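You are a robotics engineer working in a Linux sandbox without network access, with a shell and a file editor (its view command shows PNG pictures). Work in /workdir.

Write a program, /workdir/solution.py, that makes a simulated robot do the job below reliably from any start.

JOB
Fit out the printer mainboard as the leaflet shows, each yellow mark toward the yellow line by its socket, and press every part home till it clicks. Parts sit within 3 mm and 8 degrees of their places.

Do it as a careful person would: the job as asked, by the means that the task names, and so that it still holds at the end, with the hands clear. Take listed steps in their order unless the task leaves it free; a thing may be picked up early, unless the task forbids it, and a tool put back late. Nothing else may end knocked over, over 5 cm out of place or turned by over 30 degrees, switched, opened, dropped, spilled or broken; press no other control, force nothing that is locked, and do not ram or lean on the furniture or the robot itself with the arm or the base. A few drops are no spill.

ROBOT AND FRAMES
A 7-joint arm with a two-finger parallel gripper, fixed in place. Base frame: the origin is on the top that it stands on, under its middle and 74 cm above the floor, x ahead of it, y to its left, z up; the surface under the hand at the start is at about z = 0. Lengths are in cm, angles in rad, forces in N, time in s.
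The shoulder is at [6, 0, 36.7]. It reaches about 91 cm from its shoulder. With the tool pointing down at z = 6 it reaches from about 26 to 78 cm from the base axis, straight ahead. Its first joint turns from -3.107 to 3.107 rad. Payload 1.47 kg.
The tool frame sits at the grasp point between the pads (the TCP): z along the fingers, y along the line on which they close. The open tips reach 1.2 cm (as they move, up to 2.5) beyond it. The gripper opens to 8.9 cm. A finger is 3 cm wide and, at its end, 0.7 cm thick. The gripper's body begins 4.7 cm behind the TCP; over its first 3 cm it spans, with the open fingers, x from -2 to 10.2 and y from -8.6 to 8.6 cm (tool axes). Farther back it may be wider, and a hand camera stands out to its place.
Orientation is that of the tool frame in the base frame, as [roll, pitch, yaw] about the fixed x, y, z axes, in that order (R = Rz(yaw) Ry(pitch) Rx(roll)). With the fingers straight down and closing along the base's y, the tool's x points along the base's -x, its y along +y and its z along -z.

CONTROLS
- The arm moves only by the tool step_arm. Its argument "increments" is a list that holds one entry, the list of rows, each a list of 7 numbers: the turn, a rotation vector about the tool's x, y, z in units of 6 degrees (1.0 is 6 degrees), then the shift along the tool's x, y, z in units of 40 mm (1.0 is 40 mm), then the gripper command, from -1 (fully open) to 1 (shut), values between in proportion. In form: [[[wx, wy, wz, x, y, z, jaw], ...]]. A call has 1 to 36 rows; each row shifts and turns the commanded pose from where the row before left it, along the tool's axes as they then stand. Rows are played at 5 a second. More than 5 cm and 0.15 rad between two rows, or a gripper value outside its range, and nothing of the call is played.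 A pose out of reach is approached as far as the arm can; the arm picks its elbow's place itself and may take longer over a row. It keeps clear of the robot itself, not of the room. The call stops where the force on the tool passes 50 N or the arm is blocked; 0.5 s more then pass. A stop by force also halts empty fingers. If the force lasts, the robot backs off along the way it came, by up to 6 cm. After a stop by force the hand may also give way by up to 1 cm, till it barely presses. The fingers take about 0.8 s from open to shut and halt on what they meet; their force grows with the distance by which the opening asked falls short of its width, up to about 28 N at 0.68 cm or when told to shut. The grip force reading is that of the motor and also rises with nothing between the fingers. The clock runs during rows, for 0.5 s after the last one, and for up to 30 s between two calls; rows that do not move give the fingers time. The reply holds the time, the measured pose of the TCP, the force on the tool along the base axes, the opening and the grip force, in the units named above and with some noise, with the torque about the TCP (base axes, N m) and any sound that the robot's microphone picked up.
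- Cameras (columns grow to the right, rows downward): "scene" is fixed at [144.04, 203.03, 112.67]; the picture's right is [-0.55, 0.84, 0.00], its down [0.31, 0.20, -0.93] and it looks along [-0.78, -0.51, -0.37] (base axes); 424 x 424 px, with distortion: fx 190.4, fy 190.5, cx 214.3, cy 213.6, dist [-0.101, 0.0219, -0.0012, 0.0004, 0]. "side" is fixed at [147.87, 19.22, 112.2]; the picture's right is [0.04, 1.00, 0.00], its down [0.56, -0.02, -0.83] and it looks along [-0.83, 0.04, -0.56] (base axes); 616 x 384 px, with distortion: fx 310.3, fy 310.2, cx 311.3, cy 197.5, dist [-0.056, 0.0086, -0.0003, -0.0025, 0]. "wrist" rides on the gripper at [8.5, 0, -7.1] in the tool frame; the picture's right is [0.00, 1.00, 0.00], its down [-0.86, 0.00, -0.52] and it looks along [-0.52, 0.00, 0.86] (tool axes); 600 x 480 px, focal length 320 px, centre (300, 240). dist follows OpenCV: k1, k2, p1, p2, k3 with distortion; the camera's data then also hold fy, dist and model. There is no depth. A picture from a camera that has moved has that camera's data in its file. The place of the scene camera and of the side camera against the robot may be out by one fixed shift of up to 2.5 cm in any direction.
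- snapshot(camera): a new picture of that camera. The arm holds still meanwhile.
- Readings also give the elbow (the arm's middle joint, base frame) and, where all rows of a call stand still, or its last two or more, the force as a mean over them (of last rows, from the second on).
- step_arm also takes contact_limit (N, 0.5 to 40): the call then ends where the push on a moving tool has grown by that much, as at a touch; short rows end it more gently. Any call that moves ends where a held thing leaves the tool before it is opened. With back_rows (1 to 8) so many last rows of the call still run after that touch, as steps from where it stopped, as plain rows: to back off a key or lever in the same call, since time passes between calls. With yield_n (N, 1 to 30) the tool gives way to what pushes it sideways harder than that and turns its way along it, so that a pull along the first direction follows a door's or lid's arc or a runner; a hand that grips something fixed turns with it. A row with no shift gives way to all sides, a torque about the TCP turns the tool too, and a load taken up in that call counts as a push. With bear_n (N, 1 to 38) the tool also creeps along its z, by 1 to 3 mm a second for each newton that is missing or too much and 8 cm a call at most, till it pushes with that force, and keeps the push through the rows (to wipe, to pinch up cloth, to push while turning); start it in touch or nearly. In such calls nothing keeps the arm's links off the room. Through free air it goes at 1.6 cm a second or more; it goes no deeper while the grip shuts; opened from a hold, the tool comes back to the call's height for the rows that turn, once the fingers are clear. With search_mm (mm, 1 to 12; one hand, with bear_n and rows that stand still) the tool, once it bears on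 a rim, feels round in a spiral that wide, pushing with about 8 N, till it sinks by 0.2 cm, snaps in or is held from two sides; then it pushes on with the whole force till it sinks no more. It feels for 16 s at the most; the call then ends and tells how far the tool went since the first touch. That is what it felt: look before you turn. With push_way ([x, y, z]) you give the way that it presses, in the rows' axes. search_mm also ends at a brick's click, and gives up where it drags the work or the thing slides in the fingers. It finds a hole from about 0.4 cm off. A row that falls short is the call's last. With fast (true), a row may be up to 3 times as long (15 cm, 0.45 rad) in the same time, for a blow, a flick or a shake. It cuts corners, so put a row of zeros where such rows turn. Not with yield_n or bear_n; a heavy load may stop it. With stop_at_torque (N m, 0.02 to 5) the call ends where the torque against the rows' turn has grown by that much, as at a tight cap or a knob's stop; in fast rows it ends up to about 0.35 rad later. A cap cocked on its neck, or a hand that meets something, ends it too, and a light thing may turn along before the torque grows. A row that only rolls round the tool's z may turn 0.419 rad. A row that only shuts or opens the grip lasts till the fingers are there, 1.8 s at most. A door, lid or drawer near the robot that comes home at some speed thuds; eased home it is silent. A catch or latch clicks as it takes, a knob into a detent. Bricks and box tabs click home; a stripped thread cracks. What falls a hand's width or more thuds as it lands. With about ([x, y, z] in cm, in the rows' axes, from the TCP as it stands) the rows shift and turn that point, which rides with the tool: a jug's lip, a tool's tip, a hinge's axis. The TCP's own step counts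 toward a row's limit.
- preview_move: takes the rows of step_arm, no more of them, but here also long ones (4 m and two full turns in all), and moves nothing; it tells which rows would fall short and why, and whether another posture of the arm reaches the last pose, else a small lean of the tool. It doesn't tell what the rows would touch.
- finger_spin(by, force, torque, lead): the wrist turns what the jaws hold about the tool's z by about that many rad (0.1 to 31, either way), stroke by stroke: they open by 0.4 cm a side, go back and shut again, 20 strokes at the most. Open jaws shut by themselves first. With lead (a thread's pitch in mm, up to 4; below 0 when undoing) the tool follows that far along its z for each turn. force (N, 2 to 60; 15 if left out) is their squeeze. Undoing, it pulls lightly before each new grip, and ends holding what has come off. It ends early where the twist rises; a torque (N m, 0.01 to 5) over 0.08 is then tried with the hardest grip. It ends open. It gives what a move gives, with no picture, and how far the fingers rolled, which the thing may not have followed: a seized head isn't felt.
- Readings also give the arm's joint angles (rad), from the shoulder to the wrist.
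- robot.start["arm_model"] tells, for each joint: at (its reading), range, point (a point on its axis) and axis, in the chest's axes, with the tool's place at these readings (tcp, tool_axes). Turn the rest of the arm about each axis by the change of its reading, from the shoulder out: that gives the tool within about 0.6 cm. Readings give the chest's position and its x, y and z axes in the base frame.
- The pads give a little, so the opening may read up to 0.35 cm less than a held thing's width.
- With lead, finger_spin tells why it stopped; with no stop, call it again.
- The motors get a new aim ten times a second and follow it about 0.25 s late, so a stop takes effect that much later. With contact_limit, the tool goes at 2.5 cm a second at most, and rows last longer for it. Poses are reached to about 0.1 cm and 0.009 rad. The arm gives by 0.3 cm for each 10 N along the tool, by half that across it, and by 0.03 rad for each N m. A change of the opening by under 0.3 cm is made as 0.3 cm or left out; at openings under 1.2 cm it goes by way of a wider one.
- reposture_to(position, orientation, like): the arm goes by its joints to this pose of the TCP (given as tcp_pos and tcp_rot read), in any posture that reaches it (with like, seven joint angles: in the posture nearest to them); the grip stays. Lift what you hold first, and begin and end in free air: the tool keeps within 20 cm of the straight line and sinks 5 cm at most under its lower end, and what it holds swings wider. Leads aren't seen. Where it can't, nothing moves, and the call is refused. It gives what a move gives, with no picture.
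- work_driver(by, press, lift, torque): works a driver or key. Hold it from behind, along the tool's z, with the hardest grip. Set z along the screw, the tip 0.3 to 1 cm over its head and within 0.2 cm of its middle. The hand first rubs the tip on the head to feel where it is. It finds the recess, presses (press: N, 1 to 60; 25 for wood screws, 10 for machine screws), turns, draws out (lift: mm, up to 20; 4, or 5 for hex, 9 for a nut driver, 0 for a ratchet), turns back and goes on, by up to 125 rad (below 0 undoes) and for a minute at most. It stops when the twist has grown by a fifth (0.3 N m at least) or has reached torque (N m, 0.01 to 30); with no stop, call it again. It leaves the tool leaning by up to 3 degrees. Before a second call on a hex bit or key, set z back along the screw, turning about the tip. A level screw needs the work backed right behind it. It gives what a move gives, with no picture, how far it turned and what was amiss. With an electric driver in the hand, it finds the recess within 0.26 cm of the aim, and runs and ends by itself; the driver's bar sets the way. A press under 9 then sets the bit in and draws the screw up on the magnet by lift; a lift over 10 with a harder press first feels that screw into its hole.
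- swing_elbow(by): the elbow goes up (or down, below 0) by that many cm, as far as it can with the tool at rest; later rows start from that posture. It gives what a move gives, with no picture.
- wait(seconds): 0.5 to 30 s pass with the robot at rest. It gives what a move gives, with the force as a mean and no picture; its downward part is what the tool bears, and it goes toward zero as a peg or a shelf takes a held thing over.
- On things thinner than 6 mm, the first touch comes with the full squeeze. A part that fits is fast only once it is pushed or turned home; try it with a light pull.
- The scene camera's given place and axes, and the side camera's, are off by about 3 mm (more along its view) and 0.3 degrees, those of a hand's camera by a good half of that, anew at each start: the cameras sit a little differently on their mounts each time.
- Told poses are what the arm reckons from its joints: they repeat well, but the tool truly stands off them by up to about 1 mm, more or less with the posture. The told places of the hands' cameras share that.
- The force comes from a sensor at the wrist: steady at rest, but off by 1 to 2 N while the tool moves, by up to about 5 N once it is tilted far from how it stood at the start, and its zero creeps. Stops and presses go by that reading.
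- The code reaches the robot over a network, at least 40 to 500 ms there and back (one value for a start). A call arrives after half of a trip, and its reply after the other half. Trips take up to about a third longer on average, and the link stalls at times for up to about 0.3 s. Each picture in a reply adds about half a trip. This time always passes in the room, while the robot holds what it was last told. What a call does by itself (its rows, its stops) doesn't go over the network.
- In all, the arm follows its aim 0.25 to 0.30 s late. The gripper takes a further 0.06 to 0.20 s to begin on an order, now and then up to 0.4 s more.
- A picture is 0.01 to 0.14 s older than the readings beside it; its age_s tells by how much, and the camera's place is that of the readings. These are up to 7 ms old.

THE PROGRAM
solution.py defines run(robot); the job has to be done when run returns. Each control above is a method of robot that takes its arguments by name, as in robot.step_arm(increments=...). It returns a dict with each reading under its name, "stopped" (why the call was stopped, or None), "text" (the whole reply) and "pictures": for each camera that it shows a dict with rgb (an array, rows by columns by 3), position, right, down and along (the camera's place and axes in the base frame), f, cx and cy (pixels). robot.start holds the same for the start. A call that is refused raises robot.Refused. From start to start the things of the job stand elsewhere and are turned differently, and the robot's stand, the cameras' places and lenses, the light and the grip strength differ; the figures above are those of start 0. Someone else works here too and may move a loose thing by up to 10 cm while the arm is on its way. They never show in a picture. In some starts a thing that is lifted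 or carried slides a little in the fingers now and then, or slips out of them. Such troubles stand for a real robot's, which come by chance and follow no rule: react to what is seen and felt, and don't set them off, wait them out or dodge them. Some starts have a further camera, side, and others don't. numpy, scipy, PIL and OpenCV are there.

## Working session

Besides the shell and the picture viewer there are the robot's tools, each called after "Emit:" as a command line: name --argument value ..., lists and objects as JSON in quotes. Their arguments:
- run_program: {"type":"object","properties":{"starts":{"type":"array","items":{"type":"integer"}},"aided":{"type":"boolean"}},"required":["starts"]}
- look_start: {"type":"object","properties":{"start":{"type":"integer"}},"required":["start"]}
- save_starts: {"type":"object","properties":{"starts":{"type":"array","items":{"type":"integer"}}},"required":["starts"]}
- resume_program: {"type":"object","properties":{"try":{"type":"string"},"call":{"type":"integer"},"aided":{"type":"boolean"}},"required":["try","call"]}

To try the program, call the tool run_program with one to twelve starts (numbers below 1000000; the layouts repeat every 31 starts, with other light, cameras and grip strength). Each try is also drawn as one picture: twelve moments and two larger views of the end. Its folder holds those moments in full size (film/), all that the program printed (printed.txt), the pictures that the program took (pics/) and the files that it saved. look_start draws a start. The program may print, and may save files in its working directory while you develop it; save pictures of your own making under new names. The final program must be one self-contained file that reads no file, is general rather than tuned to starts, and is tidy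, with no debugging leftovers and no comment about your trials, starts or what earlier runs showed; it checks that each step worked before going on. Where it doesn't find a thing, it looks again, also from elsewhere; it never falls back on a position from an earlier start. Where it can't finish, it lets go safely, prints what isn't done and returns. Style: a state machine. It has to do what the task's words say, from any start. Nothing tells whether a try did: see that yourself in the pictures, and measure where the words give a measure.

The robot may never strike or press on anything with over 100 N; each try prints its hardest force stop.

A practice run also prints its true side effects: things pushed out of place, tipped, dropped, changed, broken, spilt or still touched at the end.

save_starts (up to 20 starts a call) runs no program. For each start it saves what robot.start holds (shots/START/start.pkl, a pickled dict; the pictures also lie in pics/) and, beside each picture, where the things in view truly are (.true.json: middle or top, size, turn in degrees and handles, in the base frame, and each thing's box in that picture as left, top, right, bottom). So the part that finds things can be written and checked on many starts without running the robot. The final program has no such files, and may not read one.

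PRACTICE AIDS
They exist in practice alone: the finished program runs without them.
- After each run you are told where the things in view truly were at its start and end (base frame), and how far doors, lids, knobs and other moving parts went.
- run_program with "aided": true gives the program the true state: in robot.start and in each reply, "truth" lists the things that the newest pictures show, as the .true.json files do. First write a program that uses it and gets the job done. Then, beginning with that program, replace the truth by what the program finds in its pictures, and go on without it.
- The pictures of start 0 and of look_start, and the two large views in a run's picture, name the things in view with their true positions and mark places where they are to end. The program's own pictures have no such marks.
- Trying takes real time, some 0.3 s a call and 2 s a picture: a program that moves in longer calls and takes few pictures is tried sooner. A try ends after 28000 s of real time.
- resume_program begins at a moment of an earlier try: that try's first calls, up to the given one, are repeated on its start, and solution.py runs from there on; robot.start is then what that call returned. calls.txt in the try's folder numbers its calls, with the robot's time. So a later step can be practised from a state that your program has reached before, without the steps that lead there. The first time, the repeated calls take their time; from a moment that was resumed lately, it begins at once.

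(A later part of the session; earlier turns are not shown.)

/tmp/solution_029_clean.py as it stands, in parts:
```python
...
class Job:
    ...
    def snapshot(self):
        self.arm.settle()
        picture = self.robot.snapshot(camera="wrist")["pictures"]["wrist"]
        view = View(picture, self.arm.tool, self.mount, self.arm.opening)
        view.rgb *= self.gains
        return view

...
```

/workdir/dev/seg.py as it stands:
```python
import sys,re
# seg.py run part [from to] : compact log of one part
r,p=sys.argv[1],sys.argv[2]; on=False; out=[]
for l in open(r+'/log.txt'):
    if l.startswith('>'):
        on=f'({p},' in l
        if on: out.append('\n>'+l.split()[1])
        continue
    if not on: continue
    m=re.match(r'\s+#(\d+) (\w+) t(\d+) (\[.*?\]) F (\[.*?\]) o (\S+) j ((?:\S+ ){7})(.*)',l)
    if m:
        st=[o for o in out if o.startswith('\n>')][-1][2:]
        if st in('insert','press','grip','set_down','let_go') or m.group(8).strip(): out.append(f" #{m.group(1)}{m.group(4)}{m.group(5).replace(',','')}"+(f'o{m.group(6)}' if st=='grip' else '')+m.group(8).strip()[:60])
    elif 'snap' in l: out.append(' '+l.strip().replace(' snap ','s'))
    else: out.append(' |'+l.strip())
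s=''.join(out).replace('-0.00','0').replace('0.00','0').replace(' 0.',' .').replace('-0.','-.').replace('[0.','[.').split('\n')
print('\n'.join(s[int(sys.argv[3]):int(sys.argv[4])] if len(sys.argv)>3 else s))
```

View /tmp/sheet_030_start700012.png

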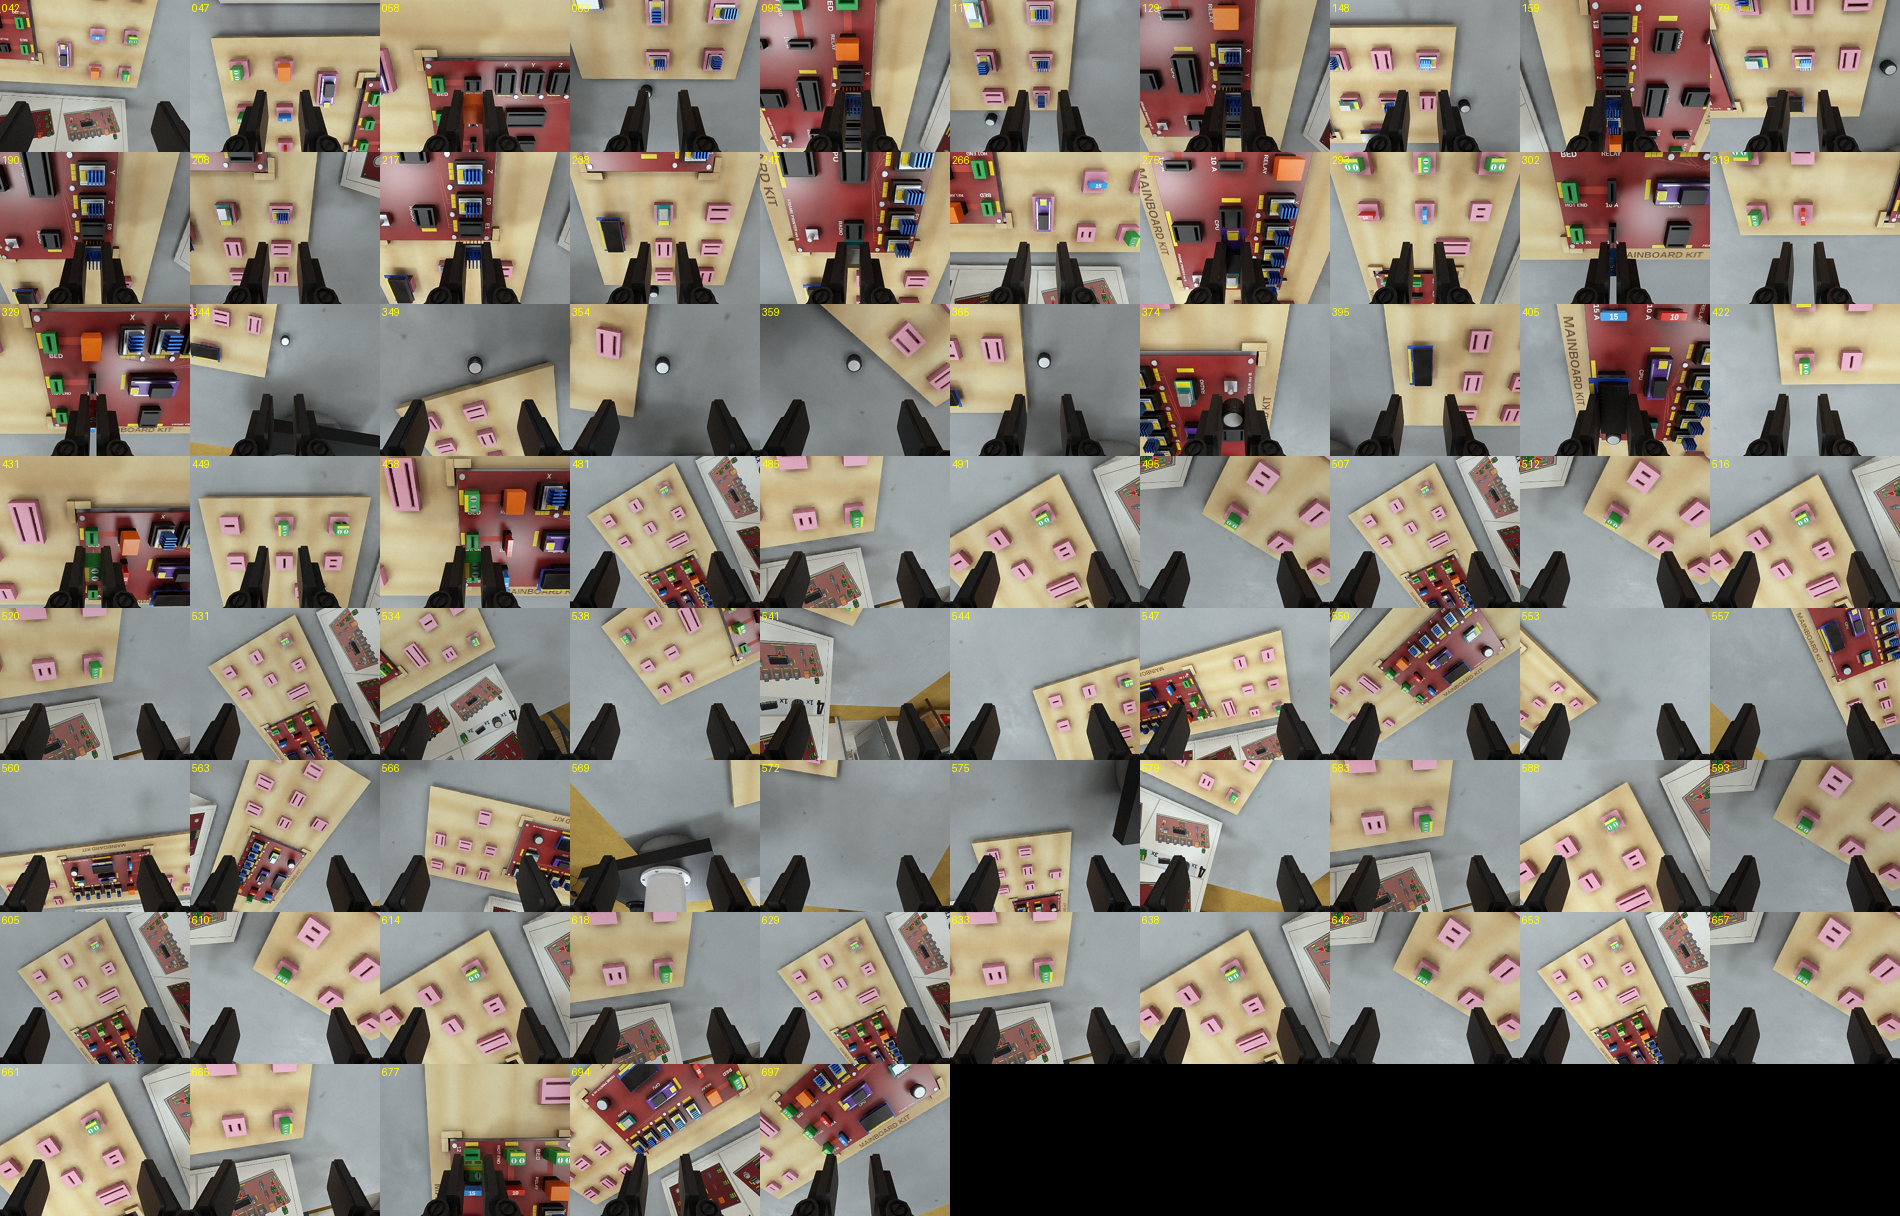

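```bash
cd /workdir && awk '$1>=468 && $1<=532' runs/030_start700012/calls.txt | tr '\n' ';'; echo; tail -3 runs/030_start700012/calls.txt; ls dev; cat dev/h_log.py; cat dev/build.py
```

```text
468 658.3 s step_arm;469 659.4 s wait;470 659.5 s snapshot;471 663.0 s reposture_to;472 663.9 s step_arm;473 665.0 s wait;474 665.1 s snapshot;475 670.7 s reposture_to;476 672.1 s step_arm;477 673.1 s step_arm;478 675.4 s step_arm;479 676.6 s step_arm;480 677.9 s step_arm;481 678.9 s step_arm;482 680.4 s step_arm;483 682.0 s reposture_to;484 683.1 s wait;485 683.2 s snapshot;486 687.0 s reposture_to;487 688.0 s wait;488 688.1 s snapshot;489 693.6 s reposture_to;490 694.7 s wait;491 694.8 s snapshot;492 701.5 s reposture_to;493 702.5 s wait;494 702.6 s snapshot;495 707.4 s reposture_to;496 708.4 s wait;497 708.5 s snapshot;498 712.3 s reposture_to;499 713.4 s wait;500 713.5 s snapshot;501 718.8 s reposture_to;502 719.9 s wait;503 719.9 s snapshot;504 726.4 s reposture_to;505 727.5 s wait;506 727.6 s snapshot;507 731.6 s reposture_to;508 732.7 s wait;509 732.8 s snapshot;510 735.8 s reposture_to;511 736.9 s wait;512 736.9 s snapshot;513 742.5 s reposture_to;514 743.6 s wait;515 743.7 s snapshot;516 749.6 s reposture_to;517 750.7 s wait;518 750.8 s snapshot;519 754.9 s reposture_to;520 756.0 s wait;521 756.1 s snapshot;522 759.1 s reposture_to;523 760.2 s wait;524 760.3 s snapshot;525 765.0 s reposture_to;526 766.1 s wait;527 766.2 s snapshot;528 772.2 s reposture_to;529 773.3 s wait;530 773.4 s snapshot;531 775.9 s reposture_to;532 776.8 s step_arm;
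644 956.4 s wait
645 956.5 s snapshot
646 960.0 s step_arm
ba.py
ba2.py
ba7.pkl
base.py
bias.py
build.py
core.py
crops.py
ed.py
grips.py
h_drop.py
h_exp.py
h_log.py
h_perch.py
kitd.py
lib.py
loosetest.py
mech.py
mont.py
ortho.py
perch.py
plantest.py
pushes.py
raw.py
seg.py
show.py
sum.py
survtest.py
tr.py
waytest.py

# ======== dev harness
import pickle,time,traceback,sys,os
LOG=None; JOB=None; NS=[0]; LAST=[0]
def log(*a): print(*a,file=LOG,flush=True)
def f2(v): return '['+' '.join('%.2f'%x for x in np.ravel(v))+']'
class Spy:
    def __init__(s,r): s.r=r; s.start=r.start; s.Refused=r.Refused; s.last=r.start; s.n=0
    def __getattr__(s,name):
        def call(**kw):
            s.n+=1
            try: d=getattr(s.r,name)(**kw)
            except s.r.Refused as e: log('   REFUSED',name,e); raise
            if name=='snapshot':
                J=JOB; NS[0]+=1
                e=dict(pictures=d['pictures'],truth=d.get('truth'),state={k:v for k,v in s.last.items() if k not in('pictures','truth')},kit=J.kit,leaflet=J.leaflet,board=J.board,mount=J.mount,gains=J.gains,held=J.held,part=J.parts.index(J.part) if J.part else None,places=[p.place for p in J.parts],foams=[p.foams for p in J.parts],goal=J.move and (J.move.goal.place,J.move.goal.what),st=J.st)
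                pickle.dump(e,open(f's{NS[0]:03}_{J.st}.pkl','wb')); log(f'   #{s.n} snap',NS[0]); s.truth=d.get('truth')
            elif 'tcp_pos' in d:
                s.last=d; p=d['tcp_pos'] if JOB.kit is None else apply(inverse(JOB.kit),d['tcp_pos'])
                log(f'   #{s.n}',name[:4],'t%.0f'%d['clock'],f2(p),'F',d['contact_force'],'o',d['opening'],'j',' '.join('%.1f'%x for x in d['joint angles']),d['stopped'] or '',{k:v for k,v in d.items() if k not in s.start and not k.startswith(('joints allow','stops so','mean force'))} or '')
            return d
        return call
def _wrap():
    g=globals()
    names=list(Job.__dict__); names=names[names.index('seek_kit'):]
    for n in names:
        if n in('in_socket','lodged') or not callable(getattr(Job,n)) or n.startswith('_'): continue
        def w(self,*a,_f=getattr(Job,n),_n=n):
            self.st=_n; log('>',_n,self.part and (self.parts.index(self.part),self.part.kind.name),'cpu%.0f'%time.process_time())
            try: r=_f(self,*a)
            except (Blocked,Slipped,KitMoved) as e: log('!!',repr(e)); raise
            if _n=='calibrate': log('  mount',twist(self.mount).round(4),'gains',f2(self.gains))
            if _n=='locate' and r and self.robot.truth:
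                P=self.kit@self.part.place; c=apply(P,self.part.kind.shape.centre); t=min((t for t in self.robot.truth if 'centre' in t),key=lambda t:np.linalg.norm(t['centre']-c))
                log('  found tilt %.0f true %s err %.1f'%(np.degrees(tilt(P)),t.get('tilt'),np.linalg.norm(t['centre']-c)),t['name'])
            if _n=='survey': log('  leaflet',None if self.leaflet is None else f2((inverse(self.kit)@self.leaflet)[:3,3])); log('  wheel',self.parts[10].place is not None and f2(self.parts[10].place[:3,3])); log('  missing',[p.kind.name for p in self.parts if p.place is None])
            return r
        setattr(Job,n,w)
    def sg(shape,guess,views,*a,_f=sight):
        s=_f(shape,guess,views,*a); LAST[0]=s
        if sys._getframe(1).f_code.co_qualname.startswith('Job'): log('  sight e%.2f c%.2f g%.1f'%(s.edges,s.colours,s.gain),'d',f2(twist(inverse(guess)@s.place)),'at',f2(twist(inverse(JOB.kit)@s.place)))
        return s
    g['sight']=sg
    def fl(shape,point,views,*a,_f=find_loose):
        s=_f(shape,point,views,*a); log('  loose n%d e%.2f c%.2f g%.1f'%(len(views),s.edges,s.colours,s.gain),f2(apply(inverse(JOB.kit)@s.place,shape.centre)),'z',f2((inverse(JOB.kit)@s.place)[:3,2]),'x',f2((inverse(JOB.kit)@s.place)[:3,0])); return s
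    g['find_loose']=fl
    def lk(self,_f=Job.look):
        k=self.kit; b=k@self.board; v=_f(self); log('   kit d',f2((twist(inverse(k)@self.kit)*[1,1,1,57,57,57])[[0,1,5]]),'b',f2((twist(inverse(b)@self.kit@self.board)*[1,1,1,57,57,57])[[0,1,2,5]]))
        if self.arm.held_width and self.robot.truth:
            c=apply(v.tool@self.held,self.part.kind.shape.centre); t=min((t for t in self.robot.truth if 'centre' in t),key=lambda t:np.linalg.norm(t['centre']-c))
            log('  true',f2(v.tool[:3,:3].T@(t['centre']-c)),'tilt',t.get('tilt'))
        return v
    Job.look=lk
    def nm(self,part,_f=Planner.next_move):
        m=_f(self,part)
        if m:
            a,b=part.place@m.spin@m.grasp,m.goal.place@m.grasp
            log('  plan',m.goal.what+'ROUGH'*m.rough,f2(m.goal.place[:3,3]),'close',m.grasp[:3,1].round().astype(int),'tip',f2(apply(m.grasp,(0,0,fingertip(m.width)))),'lean %.0f %.0f w %.2f'%(*np.degrees(np.arcsin([a[2,0],b[2,0]])),m.width),f2(m.gaps),'fall %.2f cost %.2f'%(m.fall,m.cost))
        else: log('!! no plan')
        return m
    Planner.next_move=nm
    def ps(self,target,*a,_f=Job.push,**k):
        r=_f(self,target,*a,**k); log('  push',('' if r else 'RIM')+'%.2f'%(self.arm.tool-target)[2,3],'click',self.arm.clicked,'F',f2(self.arm.force),'off',f2((inverse(target)@self.arm.tool)[:3,3])); return r
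    Job.push=ps
    def sh(self,view,_f=Job.sight_held):
        o=self.held; h=view.tool@o; _f(self,view); log('  held','%.2f'%(LAST[0].place-h)[2,3],'e%.1f'%LAST[0].edges,'' if o is self.held else 'SLID')
    Job.sight_held=sh
def hook(job): pass
def run(robot):
    global LOG,JOB
    LOG=open('log.txt','w'); _wrap(); JOB=Job(Spy(robot)); hook(JOB)
    try: JOB.run()
    except Exception: log(traceback.format_exc()); print(traceback.format_exc()[-400:])
import sys,glob
s=''.join(open(f).read() for f in sorted(glob.glob('/workdir/src/[a-y]_*.py')))
for h in sys.argv[1:]: s+=open(f'/workdir/dev/h_{h}.py').read()
compile(s,'solution.py','exec'); open('/workdir/solution.py','w').write(s); print(len(s.splitlines()),'lines')
```

```bash
cd /workdir && python3 dev/build.py log && sed -n 155,215p src/b_model.py
```

```text
1796 lines


@dataclass(eq=False)
class Kind:
    name: str
    shape: Shape
    paints: str             # the paints by which it is spotted
    sockets: list           # x and y on the kit
    foam: tuple             # length and width of the foam pad that it comes in
    crown: tuple            # where to press on it
    turns: int = 1          # in how many ways round it fits
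    rights: tuple = (0, 22, 70)     # tilts, in degrees, from which it comes to stand on a flat top
    lies: tuple = (180,)            # tilts at which it can be laid down on the way to that
    seat: float = SEAT
    stroke: float = 0.6     # how far it sinks from the socket's mouth till it is home
    two_faced: bool = False     # whether only its paints tell which way round it is


# In the leaflet's order.
KINDS = [
    Kind("relay", Shape([box("orange", 0, 0, 1.53, 1.87, 0, 1.53)] + [
        box("steel", a * 0.5, b * 0.26, 0.08, 0.3, -0.55, 0) for a, b in product(SIDES, SIDES)]),
        "orange", [(-5.8, 4.4)], (2.38, 2.38), (0, 0, 1.53),
        turns=2, rights=(0,), lies=(90,), stroke=0.55),
    Kind("stepper driver", module("steel", 1.51, 2.02, (0.63, 0, 0.07, 1.84), [
        box("yellow", 0, -0.71, 0.83, 0.46, 0.37, 0.54), box("fins", 0, 0.28, 0.93, 1.25, 0.37, 0.64)] + [
        box("fins", 0, 0.28 + 0.285 * k, 0.93, 0.11, 0.64, 1.54) for k in range(-2, 3)]),
        "fins", [(-2.4 + 2.8 * k, 4.6) for k in range(5)], (2.38, 2.88), (0, 0.1, 1.54),
        rights=(0, 15), lies=(100,)),
    Kind("radio module", module("teal", 2.79, 1.64, (0, 0.63, 1.4, 0.07), [
        box("steel", -0.4, 0, 1.44, 1.01, 0.37, 0.95), box("yellow", 1.06, 0, 0.62, 1.31, 0.37, 0.39)]),
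        "teal", [(7.4, 0)], (2.49, 2.39), (-0.1, 0, 0.95)),
    Kind("processor module", module("purple", 4.56, 1.78, (0, 0.76, 3.65, 0.07), [
        box("black", 0.49, 0, 1.97, 1.14, 0.37, 1.16), box("steel", -1.96, 0, 0.73, 0.72, 0.37, 0.84),
        box("yellow", -1.96, 0, 0.57, 0.72, 0.84, 0.86)] + [
        box("steel", 0, side * 0.76, 3.8, 0.12, 0.37, 0.39) for side in SIDES]),
        "purple", [(0.2, 0)], (4.78, 2.61), (0.1, 0, 1.16)),
    Kind("blue fuse", fuse("blue"), "blue", [(-5.8, -4.4)], (2.38, 2.38), (0, 0, 1.3),
         turns=2, rights=(), lies=(90,), stroke=0.55),
    Kind("red fuse", fuse("red"), "red", [(-5.8, 0)], (2.38, 2.38), (0, 0, 1.3),
         turns=2, rights=(), lies=(90,), stroke=0.55),
    Kind("menu wheel", Shape([
        disc("black", 0, 0, 1.8, 0, 1.48), disc("steel", 0, 0, 1.41, 1.48, 1.52),
        disc("hole", 0, 0, 0.7, -0.01, 0)]),
        "black", [(7.8, -4.4)], None, (0, 0, 1.52),
        turns=24, rights=(0, 22.5), lies=(90, 105), seat=3.2, stroke=1.0),
    Kind("screen module", module("navy", 5.37, 2.95, (0, 1.02, 1.4, 0.07), [
        box("black", 0, 0.34, 4.94, 2.23, 0.37, 0.9), box("yellow", 0, -1.28, 4.64, 0.33, 0.37, 0.39)]),
        "black navy", [(0.8, -4.6)], (2.48, 3.15), (0, 0, 0.9)),
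    Kind("terminal plug", Shape([
        box("green", 0, 0, 1.18, 1.46, 0, 1.67), box("yellow", -0.44, 0, 0.3, 1.38, 1.67, 1.69)] + [
        block for y in (0.38, -0.38) for block in (
            disc("steel", 0.14, y, 0.53, 1.67, 1.69), box("black", -0.59, y, 0.02, 0.52, 0.35, 1.0),
            box("steel", 0, 0.85 * y, 0.08, 0.4, -0.55, 0))]),
        "green", [(-9.4, 4.4), (-9.4, 0), (-9.4, -4.4)], (2.38, 2.38), (0, 0, 1.69),
        rights=(), lies=(90,), stroke=0.55, two_faced=True),
]


def mainboard_shape():
    blocks = [box("table", 0, 0, 22, 14, WOOD_TOP, 1.65),
```

Emit:
run_program --starts '[700012,700019,700006,700017]' --aided true

```text
start 700012: the program ran to its end; ended at 824 s after 572 calls; force stops 1, the hardest at 50 N; side effects: none; picture: runs/031_start700012/film.png
truly, at the start (base frame, cm): stepper driver middle [30.0, -37.5, 2.9], turned -180.0 degrees; stepper driver middle [24.2, -37.5, 2.9], turned -180.0 degrees; stepper driver middle [18.4, -37.5, 2.9], turned -90.0 degrees; stepper driver middle [24.2, -30.5, 2.9], turned 90.0 degrees; stepper driver middle [18.4, -30.5, 2.9], turned -180.0 degrees; plug-in relay middle [67.8, -37.5, 3.0], turned -180.0 degrees; red fuse middle [67.8, -23.5, 2.8], turned -180.0 degrees; blue fuse middle [67.8, -30.5, 2.8], turned -90.0 degrees; purple processor module middle [62.0, -34.4, 2.7], turned -90.0 degrees; teal radio module middle [30.0, -30.5, 2.6], turned -180.0 degrees; green terminal plug middle [73.6, -37.5, 3.0], turned -180.0 degrees; green terminal plug middle [73.6, -30.5, 3.0], turned -90.0 degrees; green terminal plug middle [73.6, -23.4, 3.0], turned -180.0 degrees; screen module middle [27.0, -23.5, 2.6], turned -180.0 degrees; printer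 mainboard middle [46.0, -29.0, 2.8], turned -180.0 degrees; mainboard kit board middle [46.0, -30.5, 1.3], turned -180.0 degrees
truly, at the end (base frame, cm): stepper driver middle [37.2, -33.7, 3.9], turned 180.0 degrees; stepper driver middle [45.6, -33.7, 3.9], turned -180.0 degrees; stepper driver middle [48.4, -33.7, 3.9], turned -180.0 degrees; stepper driver middle [40.0, -33.7, 3.9], turned -180.0 degrees; stepper driver middle [42.8, -33.7, 3.9], turned -180.0 degrees; plug-in relay middle [51.8, -33.5, 3.9], turned -180.0 degrees; red fuse middle [51.8, -29.1, 3.7], turned -180.0 degrees; blue fuse middle [51.8, -24.7, 3.7], turned -180.0 degrees; purple processor module middle [45.8, -29.1, 3.7], turned -180.0 degrees; teal radio module middle [38.6, -29.1, 3.6], turned -180.0 degrees; green terminal plug middle [55.4, -24.7, 3.9], turned 180.0 degrees; green terminal plug middle [55.4, -29.1, 4.0], turned -180.0 degrees; green terminal plug middle [55.4, -33.5, 3.9], turned -180.0 degrees; screen module middle [45.1, -24.5, 3.6], turned -180.0 degrees; menu wheel middle [38.2, -24.7, 4.0], turned -93.0 degrees; printer mainboard middle [46.0, -29.1, 2.8], turned -180.0 degrees
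truly, parts that move: brown mailer left wall top turns from 90 (shut) to 0 (open) degrees: 0 at the start, 0 to 0 on the way, 0 at the end; brown mailer left inner wall turns from 90 (shut) to 0 (open) degrees: 0 at the start, 0 to 0 on the way, 0 at the end
The terminal plug has slipped out of the fingers.
All parts are pressed home.

start 700019: the program ran to its end; ended at 731 s after 520 calls; force stops 0; side effects: none; picture: runs/031_start700019/film.png
truly, at the start (base frame, cm): plug-in relay middle [62.8, -32.5, 3.0], turned -180.0 degrees; red fuse middle [62.8, -18.5, 2.8], turned -180.0 degrees; blue fuse middle [62.8, -25.5, 2.8], turned -90.0 degrees; purple processor module middle [57.0, -29.4, 2.7], turned -90.0 degrees; green terminal plug middle [68.6, -32.5, 3.0], turned -180.0 degrees; green terminal plug middle [68.6, -25.5, 3.0], turned -90.0 degrees; green terminal plug middle [68.6, -18.4, 3.0], turned -180.0 degrees; screen module middle [22.0, -18.5, 2.6], turned -180.0 degrees; printer mainboard middle [41.0, -24.0, 2.8], turned -180.0 degrees; mainboard kit board middle [41.0, -25.5, 1.3], turned -180.0 degrees; mainboard leaflet middle [46.6, -49.5, 13.3], turned -179.0 degrees
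truly, at the end (base frame, cm): stepper driver middle [35.0, -28.6, 3.9], turned 180.0 degrees; stepper driver middle [43.4, -28.6, 3.9], turned 180.0 degrees; stepper driver middle [32.2, -28.6, 3.9], turned 180.0 degrees; stepper driver middle [40.6, -28.6, 3.9], turned 180.0 degrees; stepper driver middle [37.8, -28.6, 3.9], turned -180.0 degrees; plug-in relay middle [46.8, -28.4, 3.9], turned 180.0 degrees; red fuse middle [46.8, -24.1, 3.7], turned -180.0 degrees; blue fuse middle [46.8, -19.7, 3.7], turned 180.0 degrees; purple processor module middle [40.8, -24.0, 3.7], turned 180.0 degrees; teal radio module middle [33.6, -24.0, 3.6], turned 180.0 degrees; green terminal plug middle [50.4, -24.1, 3.9], turned 180.0 degrees; green terminal plug middle [50.4, -19.7, 3.9], turned 180.0 degrees; green terminal plug middle [50.4, -28.5, 3.9], turned 180.0 degrees; screen module middle [40.2, -19.4, 3.6], turned 180.0 degrees; menu wheel middle [33.2, -19.6, 4.0], turned -132.0 degrees; printer mainboard middle [41.0, -24.0, 2.8], turned 180.0 degrees
truly, parts that move: brown mailer left outer wall turns from 90 (shut) to 0 (open) degrees: -0 at the start, -0 to -0 on the way, -0 at the end; brown mailer left inner wall turns from 90 (shut) to 0 (open) degrees: 0 at the start, 0 to 0 on the way, 0 at the end
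All parts are pressed home.

start 700006: the program ran to its end; ended at 1071 s after 681 calls; force stops 0; side effects: none; picture: runs/031_start700006/film.png
truly, at the start (base frame, cm): stepper driver middle [30.0, -37.5, 2.9], turned -180.0 degrees; stepper driver middle [24.2, -37.5, 2.9], turned -180.0 degrees; stepper driver middle [24.2, -30.5, 2.9], turned 90.0 degrees; plug-in relay middle [67.8, -37.5, 3.0], turned -180.0 degrees; red fuse middle [67.8, -23.5, 2.8], turned -180.0 degrees; blue fuse middle [67.8, -30.5, 2.8], turned -90.0 degrees; purple processor module middle [62.0, -34.4, 2.7], turned -90.0 degrees; teal radio module middle [30.0, -30.5, 2.6], turned -180.0 degrees; green terminal plug middle [73.6, -37.5, 3.0], turned -180.0 degrees; green terminal plug middle [73.6, -30.5, 3.0], turned -90.0 degrees; green terminal plug middle [73.6, -23.4, 3.0], turned -180.0 degrees; screen module middle [27.0, -23.5, 2.6], turned -180.0 degrees; menu wheel middle [28.6, -14.7, 0.8], turned -49.0 degrees; printer mainboard middle [46.0, -29.0, 2.8], turned -180.0 degrees; mainboard kit board middle [46.0, -30.5, 1.3], turned -180.0 degrees; mainboard leaflet middle [49.2, -54.6, 13.3], turned 175.0 degrees
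truly, at the end (base frame, cm): stepper driver middle [45.6, -33.6, 3.9], turned 180.0 degrees; stepper driver middle [40.0, -33.6, 3.9], turned -180.0 degrees; stepper driver middle [37.2, -33.6, 3.9], turned -180.0 degrees; stepper driver middle [48.4, -33.6, 3.9], turned -180.0 degrees; stepper driver middle [42.8, -33.6, 3.9], turned -180.0 degrees; plug-in relay middle [51.8, -33.4, 3.9], turned -180.0 degrees; red fuse middle [51.8, -29.0, 3.7], turned -180.0 degrees; blue fuse middle [51.8, -24.6, 3.7], turned -180.0 degrees; purple processor module middle [45.9, -29.0, 3.7], turned -180.0 degrees; teal radio module middle [38.6, -29.0, 3.6], turned 180.0 degrees; green terminal plug middle [55.4, -24.7, 3.9], turned -180.0 degrees; green terminal plug middle [55.4, -29.0, 3.9], turned -179.0 degrees; green terminal plug middle [55.4, -33.4, 3.9], turned -179.0 degrees; screen module middle [45.2, -24.4, 3.6], turned -180.0 degrees; menu wheel middle [38.2, -24.6, 4.0], turned 30.0 degrees; printer mainboard middle [46.0, -29.0, 2.8], turned -180.0 degrees
truly, parts that move: brown mailer front wall turns from 90 (shut) to 0 (open) degrees: 0 at the start, 0 to 0 on the way, 0 at the end; brown mailer left outer wall turns from 90 (shut) to 0 (open) degrees: -0 at the start, -0 to -0 on the way, -0 at the end; brown mailer left inner wall turns from 90 (shut) to 0 (open) degrees: 0 at the start, 0 to 0 on the way, 0 at the end
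All parts are pressed home.

start 700017: the program ran to its end; ended at 671 s after 488 calls; force stops 0; side effects: none; picture: runs/031_start700017/film.png
truly, at the start (base frame, cm): stepper driver middle [60.0, -22.5, 2.9], turned 0.0 degrees; stepper driver middle [65.8, -22.5, 2.9], turned 0.0 degrees; stepper driver middle [71.6, -22.5, 2.9], turned 90.0 degrees; stepper driver middle [65.8, -29.5, 2.9], turned -90.0 degrees; stepper driver middle [71.6, -29.5, 2.9], turned 0.0 degrees; plug-in relay middle [22.2, -22.5, 3.0], turned 0.0 degrees; purple processor module middle [28.0, -25.5, 2.7], turned 90.0 degrees; teal radio module middle [60.0, -29.5, 2.6], turned 0.0 degrees; green terminal plug middle [16.4, -22.5, 3.0], turned 0.0 degrees; green terminal plug middle [16.4, -29.5, 3.0], turned 90.0 degrees; green terminal plug middle [16.4, -36.5, 3.0], turned 0.0 degrees; screen module middle [63.0, -36.5, 2.6], turned 0.0 degrees; mainboard leaflet middle [46.9, -4.7, 13.3], turned 2.0 degrees; mainboard kit board middle [44.0, -29.5, 1.3], turned 0.0 degrees; printer mainboard middle [44.0, -31.0, 2.8], turned 0.0 degrees
truly, at the end (base frame, cm): stepper driver middle [44.4, -26.5, 3.9], turned 0.0 degrees; stepper driver middle [41.6, -26.5, 3.9], turned 0.0 degrees; stepper driver middle [47.2, -26.5, 3.9], turned 0.0 degrees; stepper driver middle [50.0, -26.5, 3.9], turned 0.0 degrees; stepper driver middle [52.8, -26.5, 3.9], turned 0.0 degrees; plug-in relay middle [38.2, -26.7, 3.9], turned 0.0 degrees; red fuse middle [38.2, -31.1, 3.7], turned 0.0 degrees; blue fuse middle [38.2, -35.5, 3.7], turned 0.0 degrees; purple processor module middle [44.1, -31.1, 3.7], turned 0.0 degrees; teal radio module middle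 [51.4, -31.1, 3.6], turned 0.0 degrees; green terminal plug middle [34.6, -26.7, 3.9], turned 0.0 degrees; green terminal plug middle [34.6, -31.1, 4.0], turned 0.0 degrees; green terminal plug middle [34.6, -35.5, 3.9], turned 0.0 degrees; screen module middle [44.8, -35.7, 3.6], turned 0.0 degrees; menu wheel middle [51.8, -35.5, 4.0], turned 38.0 degrees; printer mainboard middle [44.0, -31.1, 2.8], turned 0.0 degrees
All parts are pressed home.
```

```bash
cd /workdir && cp /tmp/solution_029_clean.py solution.py && md5sum solution.py && python3 dev/sum.py runs/031_*
```

```text
22a1e9257d2a6b0748777942a9fa78a3  solution.py
700006 t1071 F27 All parts are pressed  1: h0.17 * |10: L180>flat L90>flat L180>flat L90>flat L180>flat Blocked('no clear way' after_block L180>flat L90>flat L0 * |14: h0.20 *
700012 t824 F26 The terminal plug has  7: FORCE50 * |10: L0 L0 * |12: Slipped L95>foam T[0.28 -.14 .13]5 h-.17 .10 L0 * |14: h0.21 *
700017 t671 F26 All parts are pressed  10: L90>flat L0 *
700019 t731 F27 All parts are pressed  pre:  missing ['menu wheel'] |2: h-.12 * |4: h-.22 * |10: L180>flat L90>flat L0 *
```

```bash
cd /workdir && python3 dev/seg.py runs/031_start700012 14 | cut -c1-200; echo; python3 dev/seg.py runs/031_start700006 14 | cut -c1-200 | head -30
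```

```text
>approach |plan socket [-9.22 -4.72 3.40] close [0 1 0] tip [-.07 0 .67] lean 23 22 w 1.46 [1.00 1.00] fall 0 cost 1.30
>grip #545[-26.66 8.54 7.94][.3 -.1 -.4]o2.56 #546[-26.69 8.54 5.78][-.1 -.2 -.2]o2.56 #547[-26.70 8.56 5.56][.5 -.3 .3]o2.56 #548[-26.68 8.57 5.60][-.7 .1 .9]o1.51
>lift
>carry
>align #553s64 |kit d [0 0 0] b [-.17 .09 0 .02] |true [-.17 .09 -.16] tilt 1 |sight e0.71 c0.51 g1.2 d [0 0 .01 0 0 0] at [-9.18 -4.66 6.76 0 0 .01] |held .21 e0.7 SLID
>insert #554[-8.47 -4.65 7.58][-.3 -.2 -.2] #555[-8.54 -4.59 7.22][3.7 -.4 1.5]stopped in row 3: the force on the tool changed by as much a #556[-8.54 -4.56 7.07][.9 .0 2.8] #557[-8.54 -4.53 7.01][2.7
>let_go #563[-8.51 -4.68 6.41][2.3 -1.1 .1] #564[-8.44 -4.75 6.37][-.1 -.2 -.3] #565[-8.39 -4.74 12.97][-.1 -.1 -.4]
>check
>next_part


>approach |plan socket [-9.41 -4.47 3.40] close [0 1 0] tip [-.07 0 .67] lean 23 23 w 1.46 [1.00 1.00] fall 0 cost 1.29
>grip #656[-26.80 8.67 7.99][-.9 .1 .0]o2.55 #657[-26.72 8.61 5.74][-.5 .0 .0]o2.55 #658[-26.70 8.60 5.40][-.5 .2 .0]o2.55 #659[-26.72 8.58 5.41][-.3 .8 .4]o1.5
>lift
>carry
>align #664s72 |kit d [0 0 0] b [-.01 .03 -.01 -.16] |true [.01 -.06 -.04] tilt 1 |sight e0.80 c0.54 g1.1 d [0 0 0 0 0 0] at [-9.31 -4.40 6.69 0 0 0] |held .20 e0.8 SLID
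>insert #665[-8.46 -4.38 7.37][-.3 .1 -.2] #666[-8.51 -4.38 6.98][.9 .8 1.3] #667[-8.53 -4.37 6.83][-.1 .2 4.9] #668[-8.48 -4.39 6.78][-.9 1.1 7.4] #669[-8.48 -4.41 6.71][-.4 .9 8.6] #670[-8.45 -4.42 
>let_go #672[-8.49 -4.41 6.29][-.2 .3 3.3] #673[-8.48 -4.37 6.18][-.7 .3 -.1] #674[-8.48 -4.41 12.94][-.5 .3 -.2]
>check
>next_part
```

```bash
cd /workdir && python3 dev/seg.py runs/031_start700006 10 | grep -v -E "snap|wait|kit d|sight|repo" | cut -c1-170 | head -150
```

```text
>judge
>approach |plan flat [-15.37 -3.36 2.64] close [ 0 -1  0] tip [-.25 0 .68] lean -23 53 w 1.80 [1.00 1.00] fall 0 cost 6.84
>grip #329[16.31 -13.98 5.62][-.2 -.1 .1]o2.83 #330[16.20 -13.92 3.45][-.2 .0 .2]o2.83 #331[16.24 -13.93 3.08][-.3 .2 -.1]o2.83 #332[16.32 -14.00 3.09][-.1 .2 .4]o1.71
>lift
>carry
>align
>set_down #338[-14.28 -4.06 5.39][.0 .0 .0] #339[-14.26 -3.97 4.24][-.6 .6 2.0]
>let_go #340[-14.26 -3.97 4.25][.3 -.2 .7] #341[-14.25 -3.97 4.22][.0 -.2 .0] #342[-14.24 -3.98 12.98][-.4 .2 -.3]
>judge
>approach |plan flat [-15.95 -2.81 1.73] close [ 0 -1  0] tip [-.06 0 .80] lean -30 37 w 1.80 [1.00 1.00] fall 0 cost 3.73
>grip #363[-14.41 -3.66 6.95][-.3 -.1 -.3]o2.76 #364[-14.44 -3.73 4.70][.0 .0 .0]o2.76 #365[-14.43 -3.73 4.47][-.1 .2 .2]o2.76 #366[-14.43 -3.73 4.48][.2 .1 .3]o1.78
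>lift
>carry
>align
>set_down #372[-14.77 -3.49 5.71][-.8 .1 -.4] #373[-14.75 -3.49 4.53][.4 .1 .1]stopped in row 11: the force on the tool changed by as much 
>let_go #374[-14.75 -3.49 4.53][.2 .1 .1] #375[-14.75 -3.49 4.52][.2 .0 .0] #376[-14.72 -3.58 13.01][-.1 .1 -.3]
>judge
>approach |plan flat [-16.36 -3.63 2.64] close [ 0 -1  0] tip [-.57 0 .94] lean -15 60 w 1.80 [1.00 1.00] fall 0 cost 6.74
>grip #397[-16.45 -2.64 6.86][.1 -.1 -.4]o2.8 #398[-16.49 -2.65 4.73][.0 .1 .0]o2.8 #399[-16.48 -2.64 4.47][-.2 .1 .1]o2.8 #400[-16.48 -2.64 4.47][-.2 .2 .3]o1.75
>lift
>carry
>align
>set_down #406[-17.03 -4.69 5.55][.2 .3 .0] #407[-16.98 -4.70 4.27][-.1 .6 1.0]stopped in row 12: the force on the tool changed by as much 
>let_go #408[-16.98 -4.70 4.27][.0 .4 .6] #409[-16.98 -4.70 4.25][.1 .4 .2] #410[-16.88 -4.65 13.02][-.2 .4 -.3]
>judge
>approach |plan flat [-16.29 -2.75 1.73] close [ 0 -1  0] tip [.33 0 1.29] lean -15 53 w 1.80 [1.00 1.00] fall 0 cost 3.45
>grip #431[-17.12 -4.15 6.91][-.2 .0 .1]o2.76 #432[-17.11 -4.14 4.59][.0 .1 .0]o2.76 #433[-17.09 -4.13 4.32][-.1 -.1 -.2]o2.76 #434[-17.08 -4.13 4.30][-.2 -.1 .0]o1.78
>lift
>carry
>align
>set_down #440[-16.96 -3.86 5.50][.0 .1 .0] #441[-16.93 -3.86 4.27][.0 .4 .3]
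>let_go #442[-16.93 -3.86 4.27][.1 .3 .4] #443[-16.93 -3.86 4.27][-.4 .3 -.3] #444[-16.95 -3.90 13.11][.1 -.1 .0]
>judge
>approach |plan flat [-15.64 -1.37 2.64] close [ 0 -1  0] tip [-.41 0 .81] lean -23 52 w 1.80 [1.00 1.00] fall 0 cost 6.82 |!! Blocked('no clear way')
>after_block
>judge
>approach |plan flat [-15.64 -1.37 2.64] close [ 0 -1  0] tip [-.08 0 .62] lean -30 45 w 1.80 [1.00 1.00] fall 0 cost 6.81
>grip #484[-16.70 -1.81 6.95][-.3 .2 .2]o2.8 #485[-16.66 -1.86 4.74][-.1 .0 .3]o2.8 #486[-16.64 -1.75 4.49][-.3 .1 -.1]o2.8 #487[-16.65 -1.75 4.49][-.2 .1 -.1]o1.78
>lift
>carry
>align
>set_down #493[-15.05 -.33 5.62][.0 .5 .2] #494[-14.99 -.22 4.38][-1.2 .7 1.9]
>let_go #495[-14.99 -.22 4.38][-.6 .4 .8] #496[-14.99 -.22 4.37][-.4 .3 -.3] #497[-14.98 -.18 12.96][-.1 .2 .1]
>judge
>approach |plan flat [-16.00 -2.29 1.73] close [ 0 -1  0] tip [.33 0 1.29] lean -15 53 w 1.80 [1.00 1.00] fall 0 cost 3.55
>grip #518[-16.35 -2.57 6.78][-.7 .3 -.1]o2.83 #519[-16.35 -2.60 4.67][-.9 .2 -.3]o2.83 #520[-16.31 -2.59 4.30][-.4 .4 .2]o2.83 #521[-16.32 -2.59 4.31][-.2 .2 .3]o1.78
>lift
>carry
>align
>set_down #527[-16.01 -3.57 5.54][-.8 .2 .2] #528[-16.01 -3.47 4.32][-.1 .2 .3]
>let_go #529[-16.00 -3.48 4.33][-.4 .3 .4] #530[-16.00 -3.48 4.32][-.2 .3 .5] #531[-15.98 -3.50 13.05][-.7 .5 -.1]
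>judge
>grip #554[-15.97 -2.34 6.65][-.6 .5 -.3]o2.83 #555[-15.97 -2.38 4.46][-.7 .3 .2]o2.83 #556[-16.03 -2.36 4.17][-.7 .4 -.1]o2.83 #557[-16.03 -2.37 4.16][-.9 .5 -.1]o1.75
>lift
>carry
>let_go #574[7.71 -4.37 5.97][-.5 .4 .5] #575[7.71 -4.37 5.96][-.8 .5 -.1] #576[7.72 -4.32 13.04][-.4 -.3 .2]
>check
>next_part
```

```bash
cd /workdir && cat > solution.py <<'E'
def run(robot):
    def show(tag, d):
        print(tag, {k: d[k] for k in ("tcp_pos", "tcp_rot", "opening", "grip_force", "contact_force", "stopped") if k in d})
    show("start", robot.start)
    robot.snapshot(camera="wrist")
    j = 1 - 2.7 / 4.44
    show("open", robot.step_arm(increments=[[[0, 0, 0, 0, 0, 0, j]]]))
    from scipy.spatial.transform import Rotation
    up = Rotation.from_euler("xyz", robot.start["tcp_rot"]).as_matrix()[2] * 0.2 / 4
    show("up", robot.step_arm(increments=[[[0, 0, 0, *up.tolist(), j]]]))
    show("shut", robot.step_arm(increments=[[[0, 0, 0, 0, 0, 0, 1]]]))
    robot.snapshot(camera="wrist")
E
```

```text
(no output)
```

Emit:
resume_program --try "030_start700012" --call 480

```text
start 700012: the program ran to its end; ended at 682 s after 5 calls; force stops 0; side effects: main terminal1 is still touched; picture: runs/032_start700012/film.png
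truly, at the start (base frame, cm): stepper driver middle [30.0, -37.5, 2.9], turned -180.0 degrees; stepper driver middle [24.2, -37.5, 2.9], turned -180.0 degrees; stepper driver middle [18.4, -37.5, 2.9], turned -90.0 degrees; stepper driver middle [24.2, -30.5, 2.9], turned 90.0 degrees; stepper driver middle [18.4, -30.5, 2.9], turned -180.0 degrees; plug-in relay middle [67.8, -37.5, 3.0], turned -180.0 degrees; red fuse middle [67.8, -23.5, 2.8], turned -180.0 degrees; blue fuse middle [67.8, -30.5, 2.8], turned -90.0 degrees; purple processor module middle [62.0, -34.4, 2.7], turned -90.0 degrees; teal radio module middle [30.0, -30.5, 2.6], turned -180.0 degrees; green terminal plug middle [73.6, -37.5, 3.0], turned -180.0 degrees; green terminal plug middle [73.6, -30.5, 3.0], turned -90.0 degrees; green terminal plug middle [73.6, -23.4, 3.0], turned -180.0 degrees; screen module middle [27.0, -23.5, 2.6], turned -180.0 degrees; printer mainboard middle [46.0, -29.0, 2.8], turned -180.0 degrees; mainboard kit board middle [46.0, -30.5, 1.3], turned -180.0 degrees
truly, at the end (base frame, cm): plug-in relay middle [51.8, -33.5, 3.9], turned 180.0 degrees; purple processor module middle [45.8, -29.1, 3.7], turned 180.0 degrees; green terminal plug middle [73.6, -37.6, 3.0], turned 180.0 degrees; screen module middle [45.2, -24.5, 3.6], turned 180.0 degrees; mainboard leaflet middle [54.2, -54.8, 13.3], turned 179.0 degrees; mainboard kit board middle [46.0, -30.5, 1.3], turned 180.0 degrees; printer mainboard middle [46.0, -29.1, 2.8], turned 180.0 degrees; lower cell holder middle [79.0, -21.0, -29.5], turned -180.0 degrees; brown mailer left wall top middle [103.6, -22.0, -18.8], turned to 0.0 degrees (shut 90.0, open 0.0); battery kit board middle [79.0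, -20.0, -33.9], turned -180.0 degrees; brown mailer left inner wall middle [106.8, -22.0, -18.8], turned to 0.0 degrees (shut 90.0, open 0.0)
truly, parts that move: brown mailer left wall top turns from 90 (shut) to 0 (open) degrees: 0 at the start, 0 to 0 on the way, 0 at the end; brown mailer left inner wall turns from 90 (shut) to 0 (open) degrees: 0 at the start, 0 to 0 on the way, 0 at the end
start {'tcp_pos': [72.9, -37.52, 5.47], 'tcp_rot': [-3.141, -0.395, 0.005], 'opening': 2.31, 'grip_force': 28.4, 'contact_force': [0.1, 1.3, 0.3], 'stopped': None}
open {'tcp_pos': [72.87, -37.57, 5.47], 'tcp_rot': [-3.14, -0.395, 0.005], 'opening': 2.69, 'grip_force': 0.1, 'contact_force': [0.0, -0.2, 0.0], 'stopped': None}
up {'tcp_pos': [72.89, -37.6, 5.64], 'tcp_rot': [-3.14, -0.395, 0.005], 'opening': 2.69, 'grip_force': 0.1, 'contact_force': [-0.3, -0.2, -0.2], 'stopped': None}
shut {'tcp_pos': [72.88, -37.6, 5.62], 'tcp_rot': [-3.14, -0.395, 0.005], 'opening': 1.51, 'grip_force': 28.3, 'contact_force': [-0.3, -0.3, -0.2], 'stopped': None}
```

```bash
cd /workdir && cp /tmp/solution_029_clean.py solution.py && md5sum solution.py
```

```text
22a1e9257d2a6b0748777942a9fa78a3  solution.py
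```

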